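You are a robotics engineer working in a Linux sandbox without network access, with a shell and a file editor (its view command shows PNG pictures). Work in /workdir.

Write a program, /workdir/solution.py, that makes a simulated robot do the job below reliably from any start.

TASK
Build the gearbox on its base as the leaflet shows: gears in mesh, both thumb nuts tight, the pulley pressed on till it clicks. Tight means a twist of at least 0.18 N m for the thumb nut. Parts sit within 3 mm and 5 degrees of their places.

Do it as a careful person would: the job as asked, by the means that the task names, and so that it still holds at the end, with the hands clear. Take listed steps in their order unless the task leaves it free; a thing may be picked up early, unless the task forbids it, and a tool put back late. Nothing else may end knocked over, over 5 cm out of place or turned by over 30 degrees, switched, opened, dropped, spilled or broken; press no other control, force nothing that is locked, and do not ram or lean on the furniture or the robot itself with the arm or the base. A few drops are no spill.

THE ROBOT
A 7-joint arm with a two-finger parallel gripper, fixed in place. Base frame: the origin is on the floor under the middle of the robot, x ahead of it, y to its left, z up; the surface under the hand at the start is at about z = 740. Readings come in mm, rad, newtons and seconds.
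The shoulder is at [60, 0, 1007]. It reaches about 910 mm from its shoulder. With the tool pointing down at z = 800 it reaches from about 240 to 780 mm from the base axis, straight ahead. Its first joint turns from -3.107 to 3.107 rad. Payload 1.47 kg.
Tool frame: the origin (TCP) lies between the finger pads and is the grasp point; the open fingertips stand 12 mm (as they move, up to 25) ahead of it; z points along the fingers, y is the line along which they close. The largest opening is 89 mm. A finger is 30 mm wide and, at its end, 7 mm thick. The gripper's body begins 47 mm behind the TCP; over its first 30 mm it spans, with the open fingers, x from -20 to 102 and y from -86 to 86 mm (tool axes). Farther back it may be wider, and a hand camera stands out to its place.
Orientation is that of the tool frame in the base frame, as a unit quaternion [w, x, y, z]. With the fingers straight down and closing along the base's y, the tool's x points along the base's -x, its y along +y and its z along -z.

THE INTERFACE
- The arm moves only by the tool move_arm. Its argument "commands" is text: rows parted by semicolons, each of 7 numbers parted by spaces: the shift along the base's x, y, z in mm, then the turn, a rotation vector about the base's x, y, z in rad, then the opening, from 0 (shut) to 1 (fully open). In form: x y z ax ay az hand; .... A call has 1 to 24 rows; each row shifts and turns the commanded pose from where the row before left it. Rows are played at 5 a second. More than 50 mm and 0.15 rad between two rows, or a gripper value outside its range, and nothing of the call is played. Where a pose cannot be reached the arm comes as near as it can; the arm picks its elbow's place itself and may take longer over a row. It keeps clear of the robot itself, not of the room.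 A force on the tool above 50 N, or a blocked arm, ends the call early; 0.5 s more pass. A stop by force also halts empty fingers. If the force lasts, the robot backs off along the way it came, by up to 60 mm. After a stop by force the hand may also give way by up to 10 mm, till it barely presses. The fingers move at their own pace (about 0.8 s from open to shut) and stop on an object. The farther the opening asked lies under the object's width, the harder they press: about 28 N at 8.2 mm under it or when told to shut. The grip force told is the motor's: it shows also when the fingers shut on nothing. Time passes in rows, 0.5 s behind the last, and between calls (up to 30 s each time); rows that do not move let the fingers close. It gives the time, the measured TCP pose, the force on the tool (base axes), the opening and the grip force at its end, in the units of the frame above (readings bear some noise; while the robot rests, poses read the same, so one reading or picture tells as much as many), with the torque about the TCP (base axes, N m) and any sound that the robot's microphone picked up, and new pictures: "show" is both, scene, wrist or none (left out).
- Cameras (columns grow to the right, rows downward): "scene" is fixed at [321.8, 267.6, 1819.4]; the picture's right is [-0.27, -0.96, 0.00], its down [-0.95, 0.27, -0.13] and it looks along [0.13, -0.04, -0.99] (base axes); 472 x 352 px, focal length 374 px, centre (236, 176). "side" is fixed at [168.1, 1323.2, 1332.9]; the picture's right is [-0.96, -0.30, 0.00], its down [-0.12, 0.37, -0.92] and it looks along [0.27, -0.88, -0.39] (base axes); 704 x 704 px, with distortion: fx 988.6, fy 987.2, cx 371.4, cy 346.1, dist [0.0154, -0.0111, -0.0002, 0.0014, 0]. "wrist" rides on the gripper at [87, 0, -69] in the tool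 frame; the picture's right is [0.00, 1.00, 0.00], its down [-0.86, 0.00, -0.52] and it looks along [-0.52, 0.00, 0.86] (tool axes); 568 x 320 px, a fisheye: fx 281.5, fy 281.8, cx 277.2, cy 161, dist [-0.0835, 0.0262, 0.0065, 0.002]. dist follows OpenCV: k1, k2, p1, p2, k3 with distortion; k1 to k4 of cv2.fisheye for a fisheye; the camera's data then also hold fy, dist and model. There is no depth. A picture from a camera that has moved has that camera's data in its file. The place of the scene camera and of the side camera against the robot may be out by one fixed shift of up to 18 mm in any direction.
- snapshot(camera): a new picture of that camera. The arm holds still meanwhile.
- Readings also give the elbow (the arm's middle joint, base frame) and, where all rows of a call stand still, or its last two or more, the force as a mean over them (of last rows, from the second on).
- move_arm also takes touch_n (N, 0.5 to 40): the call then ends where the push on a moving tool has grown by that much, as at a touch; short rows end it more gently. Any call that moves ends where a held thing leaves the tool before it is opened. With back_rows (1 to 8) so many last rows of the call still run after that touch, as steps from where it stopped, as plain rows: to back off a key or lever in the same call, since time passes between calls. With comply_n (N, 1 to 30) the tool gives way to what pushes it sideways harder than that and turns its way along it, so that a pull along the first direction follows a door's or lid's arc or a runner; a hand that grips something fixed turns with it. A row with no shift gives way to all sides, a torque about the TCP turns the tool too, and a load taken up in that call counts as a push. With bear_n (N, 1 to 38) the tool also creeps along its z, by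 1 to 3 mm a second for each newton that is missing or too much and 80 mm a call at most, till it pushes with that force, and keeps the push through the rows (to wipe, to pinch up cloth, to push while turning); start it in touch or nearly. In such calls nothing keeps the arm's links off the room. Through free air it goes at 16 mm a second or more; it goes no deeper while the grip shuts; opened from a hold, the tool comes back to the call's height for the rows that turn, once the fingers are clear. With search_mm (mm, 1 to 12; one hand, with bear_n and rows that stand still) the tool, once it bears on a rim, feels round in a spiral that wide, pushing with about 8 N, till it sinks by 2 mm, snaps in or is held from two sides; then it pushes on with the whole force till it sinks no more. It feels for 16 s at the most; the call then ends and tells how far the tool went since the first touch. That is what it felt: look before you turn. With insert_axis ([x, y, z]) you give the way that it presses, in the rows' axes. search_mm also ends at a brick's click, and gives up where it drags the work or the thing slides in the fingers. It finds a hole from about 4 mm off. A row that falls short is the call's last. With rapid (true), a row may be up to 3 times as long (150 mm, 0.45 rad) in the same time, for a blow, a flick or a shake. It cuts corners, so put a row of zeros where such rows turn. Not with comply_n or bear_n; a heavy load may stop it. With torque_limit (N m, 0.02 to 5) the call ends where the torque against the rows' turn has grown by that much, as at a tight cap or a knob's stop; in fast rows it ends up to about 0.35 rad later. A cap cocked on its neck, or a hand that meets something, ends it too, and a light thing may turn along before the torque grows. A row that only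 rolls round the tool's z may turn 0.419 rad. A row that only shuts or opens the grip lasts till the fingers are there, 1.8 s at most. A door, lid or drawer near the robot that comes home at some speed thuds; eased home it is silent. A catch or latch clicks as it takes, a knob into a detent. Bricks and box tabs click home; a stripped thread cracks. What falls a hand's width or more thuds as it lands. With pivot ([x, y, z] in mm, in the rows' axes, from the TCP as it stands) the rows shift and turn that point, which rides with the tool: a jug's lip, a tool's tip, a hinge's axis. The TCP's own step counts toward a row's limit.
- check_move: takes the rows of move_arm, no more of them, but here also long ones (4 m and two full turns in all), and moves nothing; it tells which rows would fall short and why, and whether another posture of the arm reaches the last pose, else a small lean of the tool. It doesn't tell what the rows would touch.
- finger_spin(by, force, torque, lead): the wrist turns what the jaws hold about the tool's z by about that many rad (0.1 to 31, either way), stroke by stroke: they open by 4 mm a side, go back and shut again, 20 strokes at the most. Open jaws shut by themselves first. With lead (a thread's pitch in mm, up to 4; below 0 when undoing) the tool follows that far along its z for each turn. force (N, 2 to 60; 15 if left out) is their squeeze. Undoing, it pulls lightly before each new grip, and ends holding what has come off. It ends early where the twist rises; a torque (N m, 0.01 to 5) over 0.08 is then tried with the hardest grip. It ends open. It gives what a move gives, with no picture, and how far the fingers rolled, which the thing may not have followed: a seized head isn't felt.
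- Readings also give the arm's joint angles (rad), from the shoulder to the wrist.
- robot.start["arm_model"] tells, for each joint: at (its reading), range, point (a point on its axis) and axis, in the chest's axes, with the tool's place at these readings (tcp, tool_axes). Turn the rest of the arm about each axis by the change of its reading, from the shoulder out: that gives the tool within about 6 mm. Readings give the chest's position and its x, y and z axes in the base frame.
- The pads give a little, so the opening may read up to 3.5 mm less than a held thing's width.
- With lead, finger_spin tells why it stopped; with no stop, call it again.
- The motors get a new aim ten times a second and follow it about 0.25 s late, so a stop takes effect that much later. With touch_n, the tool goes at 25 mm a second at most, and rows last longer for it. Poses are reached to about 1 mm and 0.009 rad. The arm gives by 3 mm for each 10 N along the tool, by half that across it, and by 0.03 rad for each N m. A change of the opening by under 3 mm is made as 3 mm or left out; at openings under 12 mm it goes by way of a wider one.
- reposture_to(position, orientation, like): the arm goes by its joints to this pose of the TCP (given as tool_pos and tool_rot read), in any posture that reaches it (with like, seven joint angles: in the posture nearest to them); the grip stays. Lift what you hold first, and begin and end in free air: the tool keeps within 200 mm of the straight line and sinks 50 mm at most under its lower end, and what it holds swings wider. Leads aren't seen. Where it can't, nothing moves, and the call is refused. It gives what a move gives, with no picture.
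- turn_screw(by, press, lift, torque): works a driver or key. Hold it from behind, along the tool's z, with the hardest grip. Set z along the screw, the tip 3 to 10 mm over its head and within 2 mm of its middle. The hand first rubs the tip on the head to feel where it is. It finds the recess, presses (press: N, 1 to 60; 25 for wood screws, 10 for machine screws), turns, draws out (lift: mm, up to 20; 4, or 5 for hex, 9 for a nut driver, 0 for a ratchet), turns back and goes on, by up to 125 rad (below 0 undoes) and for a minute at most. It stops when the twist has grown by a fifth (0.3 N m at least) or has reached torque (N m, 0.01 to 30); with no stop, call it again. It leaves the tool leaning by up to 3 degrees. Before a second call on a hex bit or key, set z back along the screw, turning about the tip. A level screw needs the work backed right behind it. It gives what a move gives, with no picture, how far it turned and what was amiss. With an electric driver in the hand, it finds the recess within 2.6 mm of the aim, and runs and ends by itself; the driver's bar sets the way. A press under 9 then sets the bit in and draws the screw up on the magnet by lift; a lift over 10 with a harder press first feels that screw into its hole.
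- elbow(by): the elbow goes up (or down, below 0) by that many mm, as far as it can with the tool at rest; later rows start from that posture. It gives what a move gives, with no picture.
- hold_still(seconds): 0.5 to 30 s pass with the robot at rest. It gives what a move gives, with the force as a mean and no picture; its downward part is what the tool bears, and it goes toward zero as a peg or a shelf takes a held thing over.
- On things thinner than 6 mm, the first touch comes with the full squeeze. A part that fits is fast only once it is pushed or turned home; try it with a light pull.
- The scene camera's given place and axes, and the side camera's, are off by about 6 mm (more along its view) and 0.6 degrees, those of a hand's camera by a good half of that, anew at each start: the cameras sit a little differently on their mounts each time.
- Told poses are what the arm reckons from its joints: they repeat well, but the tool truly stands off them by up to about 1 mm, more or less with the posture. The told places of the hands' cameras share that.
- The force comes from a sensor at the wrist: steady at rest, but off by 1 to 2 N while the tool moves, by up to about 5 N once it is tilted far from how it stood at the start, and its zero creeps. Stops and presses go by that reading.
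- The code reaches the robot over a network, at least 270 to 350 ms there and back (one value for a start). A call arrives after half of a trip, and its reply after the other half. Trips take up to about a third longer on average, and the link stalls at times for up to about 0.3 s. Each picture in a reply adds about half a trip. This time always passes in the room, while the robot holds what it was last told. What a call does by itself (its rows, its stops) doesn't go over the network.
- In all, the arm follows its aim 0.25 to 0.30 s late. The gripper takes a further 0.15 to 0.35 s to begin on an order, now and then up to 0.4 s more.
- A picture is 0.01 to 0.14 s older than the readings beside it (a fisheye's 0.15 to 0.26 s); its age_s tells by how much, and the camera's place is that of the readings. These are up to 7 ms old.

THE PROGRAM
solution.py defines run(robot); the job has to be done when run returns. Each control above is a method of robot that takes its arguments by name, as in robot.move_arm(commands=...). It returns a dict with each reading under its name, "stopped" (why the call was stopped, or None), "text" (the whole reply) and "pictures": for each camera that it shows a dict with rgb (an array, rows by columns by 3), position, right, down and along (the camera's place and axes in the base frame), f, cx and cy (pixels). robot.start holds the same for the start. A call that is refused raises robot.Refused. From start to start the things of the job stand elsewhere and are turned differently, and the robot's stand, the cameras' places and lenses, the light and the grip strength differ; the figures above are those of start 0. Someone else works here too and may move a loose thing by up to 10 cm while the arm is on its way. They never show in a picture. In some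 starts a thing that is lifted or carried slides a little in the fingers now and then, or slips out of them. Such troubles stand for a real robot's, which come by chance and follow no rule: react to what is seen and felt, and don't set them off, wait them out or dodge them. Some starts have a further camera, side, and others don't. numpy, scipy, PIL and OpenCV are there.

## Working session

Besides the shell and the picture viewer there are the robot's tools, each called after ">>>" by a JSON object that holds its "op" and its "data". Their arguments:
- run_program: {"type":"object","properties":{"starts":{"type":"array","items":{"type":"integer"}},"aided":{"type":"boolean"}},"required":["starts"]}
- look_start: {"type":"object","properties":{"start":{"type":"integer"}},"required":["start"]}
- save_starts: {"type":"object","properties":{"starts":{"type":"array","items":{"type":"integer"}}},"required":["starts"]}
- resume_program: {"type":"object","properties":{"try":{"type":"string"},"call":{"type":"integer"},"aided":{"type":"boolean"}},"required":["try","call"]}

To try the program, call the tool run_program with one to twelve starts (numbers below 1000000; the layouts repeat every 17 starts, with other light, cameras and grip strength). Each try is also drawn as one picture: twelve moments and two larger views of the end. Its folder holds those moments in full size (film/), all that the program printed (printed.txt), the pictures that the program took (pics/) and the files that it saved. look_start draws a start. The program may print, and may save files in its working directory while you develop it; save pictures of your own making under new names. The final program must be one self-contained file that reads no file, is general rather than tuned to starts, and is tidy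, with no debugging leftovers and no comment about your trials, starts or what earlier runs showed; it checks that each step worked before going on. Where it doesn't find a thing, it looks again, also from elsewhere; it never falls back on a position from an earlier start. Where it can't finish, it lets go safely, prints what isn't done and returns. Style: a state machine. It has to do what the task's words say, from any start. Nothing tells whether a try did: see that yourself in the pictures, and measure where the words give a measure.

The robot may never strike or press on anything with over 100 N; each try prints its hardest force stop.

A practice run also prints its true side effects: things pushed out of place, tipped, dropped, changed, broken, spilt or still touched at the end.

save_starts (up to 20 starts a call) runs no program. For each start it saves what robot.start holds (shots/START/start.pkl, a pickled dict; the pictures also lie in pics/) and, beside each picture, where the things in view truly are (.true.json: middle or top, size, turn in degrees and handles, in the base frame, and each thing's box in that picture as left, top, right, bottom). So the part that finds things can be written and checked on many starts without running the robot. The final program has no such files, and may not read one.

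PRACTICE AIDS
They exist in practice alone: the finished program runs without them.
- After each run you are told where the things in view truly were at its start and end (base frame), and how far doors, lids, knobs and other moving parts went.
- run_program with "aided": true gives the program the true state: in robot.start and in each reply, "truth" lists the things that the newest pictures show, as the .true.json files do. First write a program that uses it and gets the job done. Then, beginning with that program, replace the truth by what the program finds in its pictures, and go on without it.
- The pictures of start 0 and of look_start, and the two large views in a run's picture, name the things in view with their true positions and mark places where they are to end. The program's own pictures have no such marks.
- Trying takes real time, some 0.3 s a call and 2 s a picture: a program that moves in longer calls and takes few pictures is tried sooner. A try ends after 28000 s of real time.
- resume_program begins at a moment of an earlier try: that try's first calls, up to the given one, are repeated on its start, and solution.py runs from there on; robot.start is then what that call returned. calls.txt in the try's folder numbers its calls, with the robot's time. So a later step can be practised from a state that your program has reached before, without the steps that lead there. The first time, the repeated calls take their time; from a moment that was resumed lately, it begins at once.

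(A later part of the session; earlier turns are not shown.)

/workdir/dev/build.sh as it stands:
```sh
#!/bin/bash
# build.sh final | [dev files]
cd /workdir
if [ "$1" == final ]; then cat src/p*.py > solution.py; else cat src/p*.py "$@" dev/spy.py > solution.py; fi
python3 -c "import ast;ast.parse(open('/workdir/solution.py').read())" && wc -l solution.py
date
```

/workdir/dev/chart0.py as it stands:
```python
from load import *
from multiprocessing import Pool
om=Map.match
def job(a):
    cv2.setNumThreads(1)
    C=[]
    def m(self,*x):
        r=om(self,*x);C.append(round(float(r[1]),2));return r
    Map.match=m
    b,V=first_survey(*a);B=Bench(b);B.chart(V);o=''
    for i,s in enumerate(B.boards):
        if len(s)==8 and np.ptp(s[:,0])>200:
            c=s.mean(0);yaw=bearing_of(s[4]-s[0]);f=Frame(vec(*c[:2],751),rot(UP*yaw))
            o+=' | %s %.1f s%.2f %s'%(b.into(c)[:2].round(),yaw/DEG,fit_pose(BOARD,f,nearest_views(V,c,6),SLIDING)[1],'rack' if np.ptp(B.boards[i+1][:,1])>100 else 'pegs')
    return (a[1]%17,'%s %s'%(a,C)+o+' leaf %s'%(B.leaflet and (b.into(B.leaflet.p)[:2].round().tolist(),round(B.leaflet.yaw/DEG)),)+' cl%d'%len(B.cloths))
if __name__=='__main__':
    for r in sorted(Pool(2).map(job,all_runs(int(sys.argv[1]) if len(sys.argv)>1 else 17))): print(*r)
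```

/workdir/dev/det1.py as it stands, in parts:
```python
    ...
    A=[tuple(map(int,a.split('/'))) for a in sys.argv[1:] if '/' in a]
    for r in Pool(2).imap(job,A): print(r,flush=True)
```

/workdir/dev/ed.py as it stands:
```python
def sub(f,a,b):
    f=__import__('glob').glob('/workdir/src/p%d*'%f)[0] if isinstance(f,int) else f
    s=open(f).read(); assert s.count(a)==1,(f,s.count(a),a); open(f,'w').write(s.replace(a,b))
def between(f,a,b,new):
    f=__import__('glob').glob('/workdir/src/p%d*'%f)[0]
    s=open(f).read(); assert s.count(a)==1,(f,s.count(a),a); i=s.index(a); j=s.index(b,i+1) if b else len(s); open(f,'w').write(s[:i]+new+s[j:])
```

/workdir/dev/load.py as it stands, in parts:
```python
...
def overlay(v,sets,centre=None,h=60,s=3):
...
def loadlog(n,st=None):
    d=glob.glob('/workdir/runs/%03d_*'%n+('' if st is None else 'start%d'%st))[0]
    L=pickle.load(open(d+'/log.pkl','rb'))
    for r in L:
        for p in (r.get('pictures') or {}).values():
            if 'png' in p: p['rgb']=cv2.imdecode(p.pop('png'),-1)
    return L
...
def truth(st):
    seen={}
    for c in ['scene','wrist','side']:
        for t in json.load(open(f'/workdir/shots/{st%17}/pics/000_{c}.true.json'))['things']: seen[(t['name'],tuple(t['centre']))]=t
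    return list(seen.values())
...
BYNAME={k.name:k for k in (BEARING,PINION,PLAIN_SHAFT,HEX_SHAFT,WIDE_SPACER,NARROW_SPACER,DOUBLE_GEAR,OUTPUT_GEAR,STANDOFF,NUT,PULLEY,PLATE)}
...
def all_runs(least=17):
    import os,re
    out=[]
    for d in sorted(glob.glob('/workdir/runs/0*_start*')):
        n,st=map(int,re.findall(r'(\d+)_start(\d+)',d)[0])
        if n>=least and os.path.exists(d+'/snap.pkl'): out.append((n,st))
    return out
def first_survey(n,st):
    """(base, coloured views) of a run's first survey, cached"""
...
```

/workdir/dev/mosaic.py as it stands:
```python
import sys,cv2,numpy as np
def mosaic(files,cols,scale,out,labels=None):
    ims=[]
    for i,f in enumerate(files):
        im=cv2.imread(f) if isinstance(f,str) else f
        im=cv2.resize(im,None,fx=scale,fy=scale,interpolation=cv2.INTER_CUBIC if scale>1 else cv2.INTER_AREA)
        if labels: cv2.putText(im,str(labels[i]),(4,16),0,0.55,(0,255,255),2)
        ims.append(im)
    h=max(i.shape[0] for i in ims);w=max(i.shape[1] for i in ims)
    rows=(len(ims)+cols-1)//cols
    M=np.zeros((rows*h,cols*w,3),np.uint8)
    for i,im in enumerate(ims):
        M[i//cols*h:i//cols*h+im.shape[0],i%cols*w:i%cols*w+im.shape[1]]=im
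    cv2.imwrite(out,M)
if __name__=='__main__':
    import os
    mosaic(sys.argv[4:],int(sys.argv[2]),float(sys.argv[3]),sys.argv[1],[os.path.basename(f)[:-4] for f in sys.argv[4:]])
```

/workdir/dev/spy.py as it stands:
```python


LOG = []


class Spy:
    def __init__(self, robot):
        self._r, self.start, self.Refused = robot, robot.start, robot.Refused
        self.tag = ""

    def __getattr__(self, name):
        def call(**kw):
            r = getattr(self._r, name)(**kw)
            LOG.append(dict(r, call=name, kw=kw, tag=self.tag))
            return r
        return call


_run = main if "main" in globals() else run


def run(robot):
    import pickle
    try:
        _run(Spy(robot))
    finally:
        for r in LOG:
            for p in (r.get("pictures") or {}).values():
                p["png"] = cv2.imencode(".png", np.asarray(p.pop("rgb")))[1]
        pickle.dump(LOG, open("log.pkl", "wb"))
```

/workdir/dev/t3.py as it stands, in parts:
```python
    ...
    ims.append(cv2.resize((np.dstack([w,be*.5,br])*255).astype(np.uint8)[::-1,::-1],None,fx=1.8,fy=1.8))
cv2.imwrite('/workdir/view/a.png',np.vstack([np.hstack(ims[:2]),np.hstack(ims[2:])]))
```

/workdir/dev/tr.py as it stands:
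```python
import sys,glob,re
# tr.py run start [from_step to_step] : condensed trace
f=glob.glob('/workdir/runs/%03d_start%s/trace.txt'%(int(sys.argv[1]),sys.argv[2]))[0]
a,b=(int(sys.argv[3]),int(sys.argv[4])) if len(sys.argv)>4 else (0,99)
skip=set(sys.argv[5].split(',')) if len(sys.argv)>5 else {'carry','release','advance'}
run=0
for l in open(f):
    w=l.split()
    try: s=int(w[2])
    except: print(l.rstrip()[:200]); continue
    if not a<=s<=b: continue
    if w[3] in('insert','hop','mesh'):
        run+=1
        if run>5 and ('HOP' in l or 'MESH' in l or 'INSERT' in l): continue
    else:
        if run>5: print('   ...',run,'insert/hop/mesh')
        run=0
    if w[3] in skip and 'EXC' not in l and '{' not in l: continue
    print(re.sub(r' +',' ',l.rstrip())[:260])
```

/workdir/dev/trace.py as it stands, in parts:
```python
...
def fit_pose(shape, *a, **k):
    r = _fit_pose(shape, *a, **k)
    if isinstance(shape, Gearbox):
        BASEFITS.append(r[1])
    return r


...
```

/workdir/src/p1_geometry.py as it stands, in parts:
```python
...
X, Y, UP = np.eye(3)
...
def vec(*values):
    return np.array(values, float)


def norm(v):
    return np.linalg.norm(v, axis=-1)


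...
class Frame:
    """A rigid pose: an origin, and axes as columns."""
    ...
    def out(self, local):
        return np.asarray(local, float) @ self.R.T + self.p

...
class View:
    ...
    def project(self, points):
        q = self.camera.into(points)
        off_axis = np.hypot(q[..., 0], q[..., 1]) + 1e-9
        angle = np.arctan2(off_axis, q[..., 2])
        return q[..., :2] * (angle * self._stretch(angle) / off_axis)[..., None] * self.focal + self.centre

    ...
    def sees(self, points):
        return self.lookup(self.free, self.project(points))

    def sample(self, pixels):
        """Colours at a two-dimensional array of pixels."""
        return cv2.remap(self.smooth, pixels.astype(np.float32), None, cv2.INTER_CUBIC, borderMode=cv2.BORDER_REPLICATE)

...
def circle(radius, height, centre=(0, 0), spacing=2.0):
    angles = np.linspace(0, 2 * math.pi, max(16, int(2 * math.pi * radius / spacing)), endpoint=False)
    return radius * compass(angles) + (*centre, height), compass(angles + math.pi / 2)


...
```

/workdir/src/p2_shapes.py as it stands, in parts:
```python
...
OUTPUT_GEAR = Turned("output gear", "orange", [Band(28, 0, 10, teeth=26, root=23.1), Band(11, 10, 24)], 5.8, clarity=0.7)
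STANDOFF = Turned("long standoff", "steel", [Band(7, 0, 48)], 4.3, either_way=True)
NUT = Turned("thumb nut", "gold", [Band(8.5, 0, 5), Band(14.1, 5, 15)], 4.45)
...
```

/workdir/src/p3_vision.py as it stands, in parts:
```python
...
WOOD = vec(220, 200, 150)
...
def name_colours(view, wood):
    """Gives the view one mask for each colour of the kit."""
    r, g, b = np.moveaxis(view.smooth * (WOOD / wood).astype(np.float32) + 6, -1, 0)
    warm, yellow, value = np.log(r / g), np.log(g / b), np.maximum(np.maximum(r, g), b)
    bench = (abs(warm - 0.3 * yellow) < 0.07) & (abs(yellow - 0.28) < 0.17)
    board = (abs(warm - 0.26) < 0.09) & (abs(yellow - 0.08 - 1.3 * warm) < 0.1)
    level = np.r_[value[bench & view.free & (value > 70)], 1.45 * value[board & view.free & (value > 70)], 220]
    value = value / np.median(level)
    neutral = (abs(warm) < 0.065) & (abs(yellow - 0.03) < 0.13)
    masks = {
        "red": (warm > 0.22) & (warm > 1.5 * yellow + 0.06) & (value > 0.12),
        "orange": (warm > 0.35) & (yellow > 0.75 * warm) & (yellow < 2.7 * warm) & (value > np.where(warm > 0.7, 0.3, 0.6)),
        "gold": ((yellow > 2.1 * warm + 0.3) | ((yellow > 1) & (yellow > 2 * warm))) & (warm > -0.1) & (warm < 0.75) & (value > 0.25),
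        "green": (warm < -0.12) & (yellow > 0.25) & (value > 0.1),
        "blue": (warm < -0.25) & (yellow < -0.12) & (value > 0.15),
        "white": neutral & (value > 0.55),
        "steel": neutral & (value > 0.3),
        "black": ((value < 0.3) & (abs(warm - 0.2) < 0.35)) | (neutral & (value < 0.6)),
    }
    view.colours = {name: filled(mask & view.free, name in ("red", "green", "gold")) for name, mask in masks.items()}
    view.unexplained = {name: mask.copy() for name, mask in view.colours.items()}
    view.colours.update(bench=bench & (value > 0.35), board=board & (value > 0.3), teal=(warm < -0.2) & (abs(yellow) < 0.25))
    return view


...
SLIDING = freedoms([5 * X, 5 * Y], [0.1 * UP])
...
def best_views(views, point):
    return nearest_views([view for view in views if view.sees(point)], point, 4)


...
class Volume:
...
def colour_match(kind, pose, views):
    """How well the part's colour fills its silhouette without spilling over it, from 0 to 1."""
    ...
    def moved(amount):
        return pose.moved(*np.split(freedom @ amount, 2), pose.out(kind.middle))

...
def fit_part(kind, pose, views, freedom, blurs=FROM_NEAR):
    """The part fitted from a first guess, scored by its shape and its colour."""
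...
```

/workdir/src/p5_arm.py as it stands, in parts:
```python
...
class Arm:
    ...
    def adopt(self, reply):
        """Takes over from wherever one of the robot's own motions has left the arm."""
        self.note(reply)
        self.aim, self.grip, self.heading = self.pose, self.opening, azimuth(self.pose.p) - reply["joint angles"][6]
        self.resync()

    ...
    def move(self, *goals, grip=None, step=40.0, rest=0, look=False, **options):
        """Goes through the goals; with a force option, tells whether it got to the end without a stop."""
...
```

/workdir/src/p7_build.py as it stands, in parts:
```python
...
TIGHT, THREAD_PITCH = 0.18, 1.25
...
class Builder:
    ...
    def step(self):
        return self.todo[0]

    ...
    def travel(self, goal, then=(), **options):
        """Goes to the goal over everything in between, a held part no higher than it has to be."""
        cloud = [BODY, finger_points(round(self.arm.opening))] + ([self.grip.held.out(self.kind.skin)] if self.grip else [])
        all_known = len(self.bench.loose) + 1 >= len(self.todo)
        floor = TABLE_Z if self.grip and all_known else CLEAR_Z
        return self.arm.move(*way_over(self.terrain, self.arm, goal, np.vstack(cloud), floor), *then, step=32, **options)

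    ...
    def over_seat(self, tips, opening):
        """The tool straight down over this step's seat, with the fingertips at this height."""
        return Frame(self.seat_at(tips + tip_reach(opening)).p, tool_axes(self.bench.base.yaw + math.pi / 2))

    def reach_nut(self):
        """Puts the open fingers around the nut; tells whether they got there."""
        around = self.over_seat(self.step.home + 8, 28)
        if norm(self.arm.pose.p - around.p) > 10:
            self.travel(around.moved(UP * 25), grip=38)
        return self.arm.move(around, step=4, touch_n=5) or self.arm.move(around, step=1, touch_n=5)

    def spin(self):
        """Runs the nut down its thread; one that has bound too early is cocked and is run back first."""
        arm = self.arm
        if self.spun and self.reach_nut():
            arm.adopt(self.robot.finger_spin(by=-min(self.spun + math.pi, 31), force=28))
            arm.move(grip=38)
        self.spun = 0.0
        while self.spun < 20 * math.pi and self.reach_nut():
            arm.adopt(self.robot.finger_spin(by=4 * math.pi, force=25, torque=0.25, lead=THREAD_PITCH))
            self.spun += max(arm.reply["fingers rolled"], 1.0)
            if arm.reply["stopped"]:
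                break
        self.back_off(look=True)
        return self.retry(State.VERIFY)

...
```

```bash
cd /workdir; python3 dev/tr.py 25 103 17 17 | cut -c1-250;  python3 dev/tr.py 25 152 0 3 | cut -c1-200 | grep -v "choose\|grasp"; grep -n "finger_spin" runs/025_start103/calls.txt | cut -c1-200 | tail -7
cat > dev/t4.py <<'E'
from load import *
L=loadlog(25,103)
for i in range(264,276):
    if 'fingers rolled' in L[i]: print(i,L[i]['stopped'],L[i]['text'][-330:].replace('\n',' | '))
ims=[]
for n,st in ((25,115),(25,151),(20,13)):
    b,V=first_survey(n,st)
    for t in truth(st):
        if t['name']=='long standoff':
            pose=Frame(vec(*t['centre'])-UP*24)
            W=best_views(V,pose.out(STANDOFF.middle))
            p=fit_part(STANDOFF,pose,W,SLIDING);print(st,p.score,fit_pose(STANDOFF,pose,W,SLIDING)[1],colour_match(STANDOFF,p.pose,W),p.pose.p-pose.p)
            ims+=[overlay(v,[],p.centre,35,2) for v in W]
mosaic(ims,8,1,'/workdir/view/a.png')
E
cd dev; python3 t4.py
```

```text
 896 #253 17 choose ->MEASUR thumb nut [-85.8 358.5 -9.9] T52 s0.65 J3 -0.0
 896 #253 17 measure ->APPROA thumb nut [-85.8 358.3 -10.3] T51 s0.67 c5.4 w28.2 sl30 h83 t22 o38.2 True
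 907 #256 17 approach ->GRASP shift [0.1 0.1 0.7] 0.66/T52/z748.1 0.66/T52/z748.1
 914 #257 17 grasp ->CARRY opening 28.1 F[-0.2 -0.8 0.4]
 925 #261 17 align ->INSERT dheld [0. 0. 0.] dbase [ 0.1 -0.3 0. ]/0.84 turn 0.0 [-0. -0.1 0.5]-0/0.67 [-0.1 -0.1 0.5]-0/0.66
 925 #261 17 insert ->RELEAS h 61.3/61.0 F[ 0.1 -0.1 0.5] off[0. 0. 0.] turn 0.0 stops 1
 933 #265 17 verify ->SPIN z -2.1 s0.61 views 0
 933 #265 17 spin ->VERIFY 12.566:846.7: 12.566:850.1:
 1046 #274 17 verify ->SPIN z -4.0 s0.62 views 0
 1046 #274 17 spin ->VERIFY -17.453:851.4: 12.566:847.1: 12.566:846.8: 5.533:848.9:the twist at the wrist rose to the torqu
 1256 #286 17 verify ->TIGHTE z -7.0 s0.51 views 0
 1256 #286 17 tighten ->ADVANC 0.01 0.01 0.03 0.23 0.22 0.23 0.01 0.01 0.01
END 315 calls [] 0 left
 0 #0 0 calibrate ->SURVEY base [485.2 -30.3 762.6] mount [0.5 1.9 7. ] J[ 1.5 0.3 -1.6 2.3 0.4 0.9 1.2]
 44 #15 0 survey ->CHOOSE missing [] wide spac:0.62T90 cpu37
 150 #39 0 measure ->APPROA flange bearing [ 15.1 258. -5.1] T0 s0.75 c2.3 w28 sl0 h10 t0 o38.0 True |true [-0.3 0.3 -0.5] T0
 159 #41 0 approach ->GRASP shift [-0.5 -0. 0. ] 0.69/T3/z751.8 0.66/T0/z751.0
 174 #46 0 align ->INSERT dheld [0. 0. 0.] dbase [ 1.2 -0.7 0. ]/0.73 turn 0.0 [ 0. 0.1 -0.6]0/0.41 [0. 0.4 2.7]0/0.14 |true [-0.1 1.2 -0.2] T0
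 174 #46 0 insert ->RELEAS h -2.6/-5.0 F[ 0.1 -0.1 0.5] off[ 0. -0. 0.] turn 0.0 stops 3
 188 #52 0 inspect ->ADVANC z -0.4 s0.78 views 2 |true [-0.2 1.2 -0.1] T0
 194 #54 1 measure ->APPROA flange bearing [-67.2 310.4 -5.1] T0 s0.69 c2.5 w28 sl0 h40 t0 o38.0 True |true [-0.2 0.3 -0.5] T0
 207 #56 1 approach ->GRASP shift [-0.3 -0.3 0. ] 0.57/T13/z751.6 0.68/T0/z751.0
 223 #61 1 align ->INSERT dheld [ 0. -0. 2.8] dbase [-0.3 0.5 0. ]/0.82 turn 0.0 [-0. -0. 0.3]-0/0.37 [-0. 0.1 2.8]-0/0.75 |true [-0. 1.7 -0.2] T0
 223 #61 1 insert ->RELEAS h -4.7/-5.0 F[ 0.2 -4.2 0.2] off[ 0.1 -0.5 0. ] turn 0.0 stops 2
 237 #67 1 verify ->ADVANC z 0.8 s0.80 views 0 |true [-0.1 0.2 -0.1] T0
 251 #71 2 measure ->APPROA flange bearing [-24.9 318.6 -5.1] T0 s0.73 c2.3 w28 sl0 h90 t0 o38.0 True |true [-0.3 0.5 -0.5] T0
 261 #73 2 approach ->GRASP shift [ 0. -0.1 0. ] 0.56/T20/z752.4 0.71/T0/z751.0
 275 #78 2 align ->INSERT dheld [0. 0. 0.] dbase [ 0.1 -0. 0. ]/0.84 turn 0.0 [-0. 0.1 -0.2]-0/0.75 [-0. 0.1 2. ]-0/0.34 |true [-0.7 1.6 0.3] T0
 275 #78 2 insert ->RELEAS h -5.0/-5.0 F[ 0.5 -3.2 0.7] off[-0. -0.7 0. ] turn 0.0 stops 3
 291 #85 2 verify ->ADVANC z 0.3 s0.83 views 0 |true [-0.4 0.6 -0.1] T0
 291 #85 3 measure ->APPROA pinion shaft [-22.2 360.6 16.4] T0 s0.81 c0.4 w8 sl0 h90 t0 o18.0 True |true [-0.1 0.6 0. ] T0
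 299 #87 3 approach ->GRASP shift [ 0.2 -0. 0. ] 0.72/T0/z740.5 0.70/T0/z740.0
 314 #92 3 align ->INSERT dheld [0. 0. 0.] dbase [ 0.4 -0.3 0. ]/0.85 turn 0.0 [-0.1 0.4 -0.6]-0/0.51 [-0.1 0.6 3.6]-0/0.27 |true [-0.4 1.5 0.1] T0
 314 #92 3 insert ->RELEAS h -4.3/-4.0 F[ 0.1 -0.3 -0.2] off[0. 0. 0.] turn 0.0 stops 0
 325 #96 3 verify ->ADVANC z -0.3 s0.58 views 0 |true [-0.4 1.1 -0.6] T0
END 196 calls [] 13 left
239:239 873.5 s finger_spin
268:268 983.4 s finger_spin
270:270 1038.1 s finger_spin
277:277 1118.5 s finger_spin
280:280 1168.9 s finger_spin
282:282 1218.6 s finger_spin
284:284 1252.8 s finger_spin
267 None 3, 0.1, 0.1] | mean force: [-0.34, 0.01, 0.11] | torque: [0.0, -0.04, -0.02] | opening: 41.6 | finger_force: 0.1 | joint angles: [0.23, 0.49, -0.284, 1.759, 0.166, 0.911, 1.454] | elbow: [241.1, 27.2, 1242.0] | chest position: [-0.1, 0.0, 1007.0] | chest axes: [[1.0, 0.0, 0.0], [0.0, 1.0, 0.0], [0.0, 0.0, 1.0]] | fingers rolled: 12.566 | strokes: 5
269 None 1, 0.4] | mean force: [-0.53, -0.22, -0.29] | torque: [0.04, -0.05, -0.02] | opening: 62.9 | finger_force: 0.0 | joint angles: [0.305, 0.511, -0.379, 1.731, 0.202, 0.958, 1.977] | elbow: [242.9, 36.9, 1239.0] | chest position: [-0.1, 0.0, 1007.0] | chest axes: [[1.0, 0.0, 0.0], [0.0, 1.0, 0.0], [0.0, 0.0, 1.0]] | fingers rolled: 12.566 | strokes: 5
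115 0.3718092159686207 0.5875307294239718 0.472761853009102 [-0.15 -0.06  0.  ]
115 0.6163150254386573 0.615455699512124 1.0 [0.51 0.38 0.  ]
151 0.35011662586123127 0.6633537593878907 0.327313769751693 [0.29 0.57 0.  ]
151 0.5448945326664341 0.6525450270420096 0.7642124883504193 [0.24 0.56 0.  ]
13 0.40147272791762256 0.397682000391065 1.0 [0.37 0.33 0.  ]
13 0.41162993732129227 0.4140267663157106 1.0 [0.76 0.74 0.  ]
```

View /workdir/view/a.png

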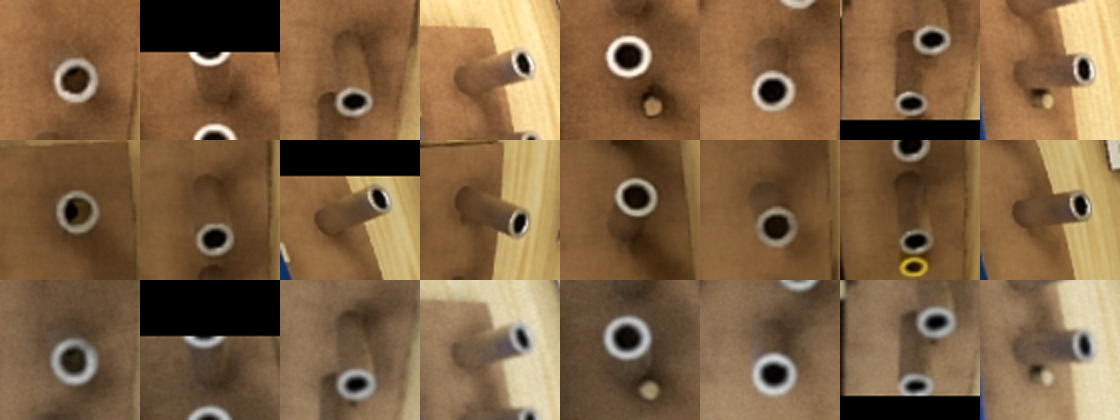

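```bash
cd /workdir; cat > dev/t4.py <<'E'
from load import *
L=loadlog(25,103)
for i in range(265,275):
    r=L[i];print(i,r['stopped'],r['tool_pos'],r['opening'],r['contact_force'],round(r['joint angles'][6],2))
print(L[269]['text'][:300])
for n,st in all_runs():
    b,V=first_survey(n,st);w=pickle.load(open('/workdir/dev/cache/s%d_%d.pkl'%(n,st),'rb'))[2];o=''
    for t in truth(st):
        if t['name'] in('long standoff','plain shaft') and t['tilt']<5:
            K=BYNAME[t['name']];pose=Frame(vec(*t['centre'])-K.middle)
            W=best_views(V,pose.out(K.middle));p=fit_part(K,pose,W,SLIDING)
            P=p.pose.out(circle(5.6 if K.bore else 1.5,K.height)[0])
            c=np.vstack([v.sample(v.project(P)[None])[0][v.sees(P)] for v in W])*WOOD/w+6
            o+=' | %.2f %.2f %.2f cm%.2f s%.2f'%(np.median(np.log(c[:,0]/c[:,1])),np.median(np.log(c[:,1]/c[:,2])),np.median(c.max(1))/220,colour_match(K,p.pose,W),p.score)
    print(n,st,o)
E
cd dev; python3 t4.py
```

```text
265 None [635.3, -10.5, 874.7] 37.5 [-0.4, -0.1, 0.2] -1.51
266 None [635.0, -10.5, 848.4] 37.5 [-0.4, 0.0, 0.3] -1.5
267 None [634.8, -9.1, 846.7] 41.6 [-0.3, 0.1, 0.1] 1.45
268 None [634.9, -9.4, 848.9] 41.6 [-0.1, 0.1, 0.3] -1.48
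269 None [633.7, -12.5, 850.1] 62.9 [-0.4, -0.1, 0.4] 1.98
270 stopped in row 15: the force on the tool changed by as much as was asked; the commanded pose now lies on the row's line, as far along as the tool got [635.0, -12.8, 850.8] 62.4 [-0.6, -1.5, 0.6] 0.37
271 stopped in row 4: the force on the tool changed by as much as was asked; the commanded pose now lies on the row's line, as far along as the tool got [637.8, -11.4, 853.5] 62.9 [-0.7, -0.9, 1.7] 0.08
272 None [637.6, -11.6, 867.0] 62.9 [-0.4, -0.2, 0.2] 0.09
273 None [637.9, -11.7, 867.5] 88.8 [-0.4, -0.2, 0.4] 0.09
274 None [635.3, -10.6, 874.0] 38.3 [-0.4, 0.1, 0.4] -1.5
time: 1038.1
tool_pos: [633.7, -12.5, 850.1]
tool_rot: [-0.013, -0.486, 0.874, -0.002]
contact_force: [-0.4, -0.1, 0.4]
mean force: [-0.53, -0.22, -0.29]
torque: [0.04, -0.05, -0.02]
opening: 62.9
finger_force: 0.0
joint angles: [0.305, 0.511, -0.379, 1.731, 0.202, 0.958, 1.977]
elbow: [242.9, 36.9,
17 0  | 0.06 0.13 0.69 cm1.00 s0.55 | 0.06 0.08 0.71 cm1.00 s0.51
17 3  | 0.02 0.08 0.80 cm1.00 s0.64 | 0.03 0.06 0.83 cm1.00 s0.59 | 0.04 0.06 0.81 cm1.00 s0.63
17 4  | 0.02 0.09 0.78 cm1.00 s0.48 | 0.05 0.10 0.83 cm1.00 s0.48
17 5  | 0.04 0.12 0.76 cm1.00 s0.68 | 0.03 0.07 0.97 cm1.00 s0.81
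18 10  | 0.03 0.09 0.69 cm1.00 s0.56 | 0.03 0.07 0.95 cm1.00 s0.61 | 0.04 0.09 0.83 cm1.00 s0.58
18 34  | 0.03 0.09 0.71 cm1.00 s0.66 | 0.04 0.09 0.81 cm1.00 s0.69
18 39  | 0.01 0.08 0.78 cm1.00 s0.67 | 0.02 0.04 0.99 cm1.00 s0.75
18 8  | 0.02 0.07 0.79 cm1.00 s0.57 | 0.02 0.03 0.91 cm1.00 s0.67 | 0.02 0.04 0.81 cm1.00 s0.61
19 1  | 0.03 0.10 0.73 cm1.00 s0.73 | 0.04 0.06 0.86 cm1.00 s0.68 | 0.04 0.05 0.87 cm1.00 s0.68
19 12  | 0.03 0.10 0.72 cm1.00 s0.59 | 0.04 0.08 0.83 cm1.00 s0.57 | 0.04 0.08 0.86 cm1.00 s0.53
19 2  | 0.04 0.08 0.71 cm1.00 s0.64 | 0.05 0.05 0.86 cm1.00 s0.52 | 0.03 0.02 0.94 cm1.00 s0.62
19 6  | 0.05 0.13 0.67 cm1.00 s0.68 | 0.05 0.10 0.79 cm0.87 s0.58 | 0.05 0.10 0.80 cm0.93 s0.64
20 11  | 0.03 0.08 0.82 cm1.00 s0.63 | 0.03 0.06 0.79 cm1.00 s0.66 | 0.02 0.04 0.85 cm1.00 s0.65
20 13  | 0.02 0.11 0.72 cm1.00 s0.45 | 0.03 0.11 0.74 cm1.00 s0.40 | 0.04 0.10 0.78 cm1.00 s0.41
20 14  | 0.04 0.10 0.75 cm1.00 s0.61 | 0.06 0.10 0.76 cm1.00 s0.60 | 0.05 0.08 0.79 cm1.00 s0.66
20 9  | 0.02 0.06 0.76 cm1.00 s0.61 | 0.04 0.08 0.86 cm1.00 s0.63 | 0.04 0.06 0.89 cm1.00 s0.60
24 107  | 0.04 0.11 0.75 cm1.00 s0.51 | 0.05 0.07 0.86 cm1.00 s0.66
24 130  | 0.02 0.07 0.72 cm1.00 s0.63 | 0.04 0.07 0.84 cm1.00 s0.60 | 0.03 0.03 1.00 cm1.00 s0.62
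24 141  | 0.04 0.12 0.73 cm1.00 s0.53 | 0.04 0.06 0.93 cm1.00 s0.70
24 155  | 0.02 0.09 0.75 cm1.00 s0.54 | 0.04 0.09 0.80 cm1.00 s0.45 | 0.03 0.06 0.89 cm1.00 s0.51
25 103  | 0.05 0.11 0.75 cm1.00 s0.63 | 0.05 0.08 0.79 cm1.00 s0.63 | 0.04 0.08 0.80 cm1.00 s0.64
25 106  | 0.04 0.13 0.64 cm1.00 s0.71 | 0.06 0.11 0.74 cm0.75 s0.55
25 111  | 0.03 0.10 0.73 cm1.00 s0.60 | 0.04 0.09 0.79 cm1.00 s0.66 | 0.04 0.08 0.79 cm1.00 s0.64
25 115  | 0.06 0.13 0.78 cm0.84 s0.58 | 0.06 0.10 0.81 cm0.47 s0.37 | 0.06 0.09 0.84 cm1.00 s0.62
25 125  | 0.03 0.07 0.76 cm1.00 s0.70 | 0.04 0.07 0.81 cm0.83 s0.55 | 0.03 0.05 0.88 cm1.00 s0.62
25 133  | 0.03 0.06 0.67 cm1.00 s0.64 | 0.04 0.07 0.78 cm1.00 s0.66 | 0.03 0.05 0.77 cm1.00 s0.66
25 151  | 0.07 0.11 0.62 cm1.00 s0.66 | 0.07 0.10 0.67 cm0.33 s0.35 | 0.08 0.10 0.67 cm0.76 s0.54
25 152  | 0.03 0.06 0.75 cm1.00 s0.55 | 0.04 0.06 0.80 cm1.00 s0.61 | 0.04 0.07 0.76 cm1.00 s0.54
```

```bash
cd /workdir; cat > dev/e.py <<'E'
from ed import *
sub(3,'"steel": neutral & (value > 0.3),','"steel": (abs(warm - 0.02) < 0.085) & (abs(yellow - 0.03) < 0.13) & (value > 0.3),')
between(7,'    def reach_nut(self):','    def spin(self):','''    def reach_nut(self, sinking=0.0):
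        """Puts the open fingers around the nut, so high that they still pass over the bearing beside it after sinking that far."""
        around = self.over_seat(self.step.home + 8.5 + sinking, 28)
        if norm(self.arm.pose.p - around.p) > 10 or self.arm.opening > 40:
            self.travel(around.moved(UP * 25), grip=36)
        return self.arm.move(around, step=4, touch_n=5) or self.arm.move(around, step=1, touch_n=5)

''')
sub(7,'''        if self.spun and self.reach_nut():
            arm.adopt(self.robot.finger_spin(by=-min(self.spun + math.pi, 31), force=28))
            arm.move(grip=38)''','''        if self.spun and self.reach_nut():
            arm.adopt(self.robot.finger_spin(by=-min(self.spun + math.pi, 31), force=28))
            arm.move(grip=36)''')
sub(7,'while self.spun < 20 * math.pi and self.reach_nut():','while self.spun < 20 * math.pi and self.reach_nut(2 * THREAD_PITCH):')
sub(7,'''                    break
            arm.move(grip=38)''','''                    break
            arm.move(grip=36)''')
E
cd dev; python3 e.py; export OMP_NUM_THREADS=1 OPENBLAS_NUM_THREADS=1
sed -i "s/        L=loadlog(n,st);S=snaps(n,st);k=at(S,0,'survey').*/        b,V=first_survey(n,st)/; s/    for r in Pool(2)/    A=A or all_runs(int(sys.argv[1]))\n    for r in Pool(2)/" det1.py; timeout 570 python3 det1.py 17
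```

```text
17/0 t=3+41 MISSING [] thumb nut 0.45, double ge 0.77 T20/21, hex shaft 0.46, long stan 0.81 T90/90
17/3 t=4+23 MISSING [] flange be 0.61 T39/36, thumb nut 0.56 T59/?
17/4 t=3+56 MISSING [] flange be 0.50, thumb nut 0.48, hex shaft 0.47, long stan 0.80 T90/90, long stan 0.49
17/5 t=3+27 MISSING [] thumb nut 0.75 T52/?, thumb nut 0.73 T49/?, long stan 0.80 T90/90
18/10 t=3+26 MISSING [] flange be 0.56 T60/59, flange be 0.55 T38/38, wide spac 0.72 T90/90, thumb nut 0.59 T16/?
18/34 t=3+22 MISSING [] double ge 0.98 T21/21, long stan 0.81 T90/90
18/39 t=3+24 MISSING [] thumb nut 0.66 T52/?, thumb nut 0.65 T49/?, long stan 0.87 T90/90
18/8 t=3+19 MISSING [] flange be 0.56 T58/54, thumb nut 0.61 T48/?, pulley 0.70 T31/?
19/1 t=3+19 MISSING [] thumb nut 0.73 T51/?
19/12 t=3+22 MISSING [] flange be 0.55 T59/59
19/2 t=3+24 MISSING [] pulley 0.65 T36/?
19/6 t=3+17 MISSING [] 
20/11 t=2+29 MISSING [] output ge 0.87 T13/13, pinion sh 0.69 T84/85, thumb nut 0.66 T47/?
20/13 t=2+131 MISSING [] pinion sh 0.45, hex shaft 0.43, plain sha 0.50 ERR3, long stan 0.44, long stan 0.42
20/14 t=3+16 MISSING [] 
20/9 t=3+14 MISSING [] flange be 0.68 T15/16
24/107 t=2+27 MISSING [] thumb nut 0.55 T49/?, thumb nut 0.53 T54/?, long stan 0.82 T90/90
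24/130 t=2+24 MISSING [] output ge 0.84 T13/13, flange be 0.48, thumb nut 0.63 T47/?, pinion sh 0.60 T87/85
24/141 t=2+27 MISSING [] thumb nut 0.56 T49/?, thumb nut 0.54 T52/?, long stan 0.83 T90/90
24/155 t=3+35 MISSING [] pulley 0.60 T37/?, hex shaft 0.49, long stan 0.49
25/103 t=2+16 MISSING [] thumb nut 0.65 T52/?
25/106 t=3+18 MISSING [] long stan 0.72 T90/90
25/111 t=2+17 MISSING [] flange be 0.57 ERR4 T0/16
25/115 t=3+17 MISSING [] 
25/125 t=2+16 MISSING [] 
25/133 t=3+19 MISSING [] 
25/151 t=3+15 MISSING [] 
25/152 t=2+21 MISSING [] wide spac 0.62 T90/90
```

```bash
cd /workdir; cp -r src bak/src_e; dev/build.sh dev/trace.py
```

```text
2130 solution.py
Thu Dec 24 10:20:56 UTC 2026
```

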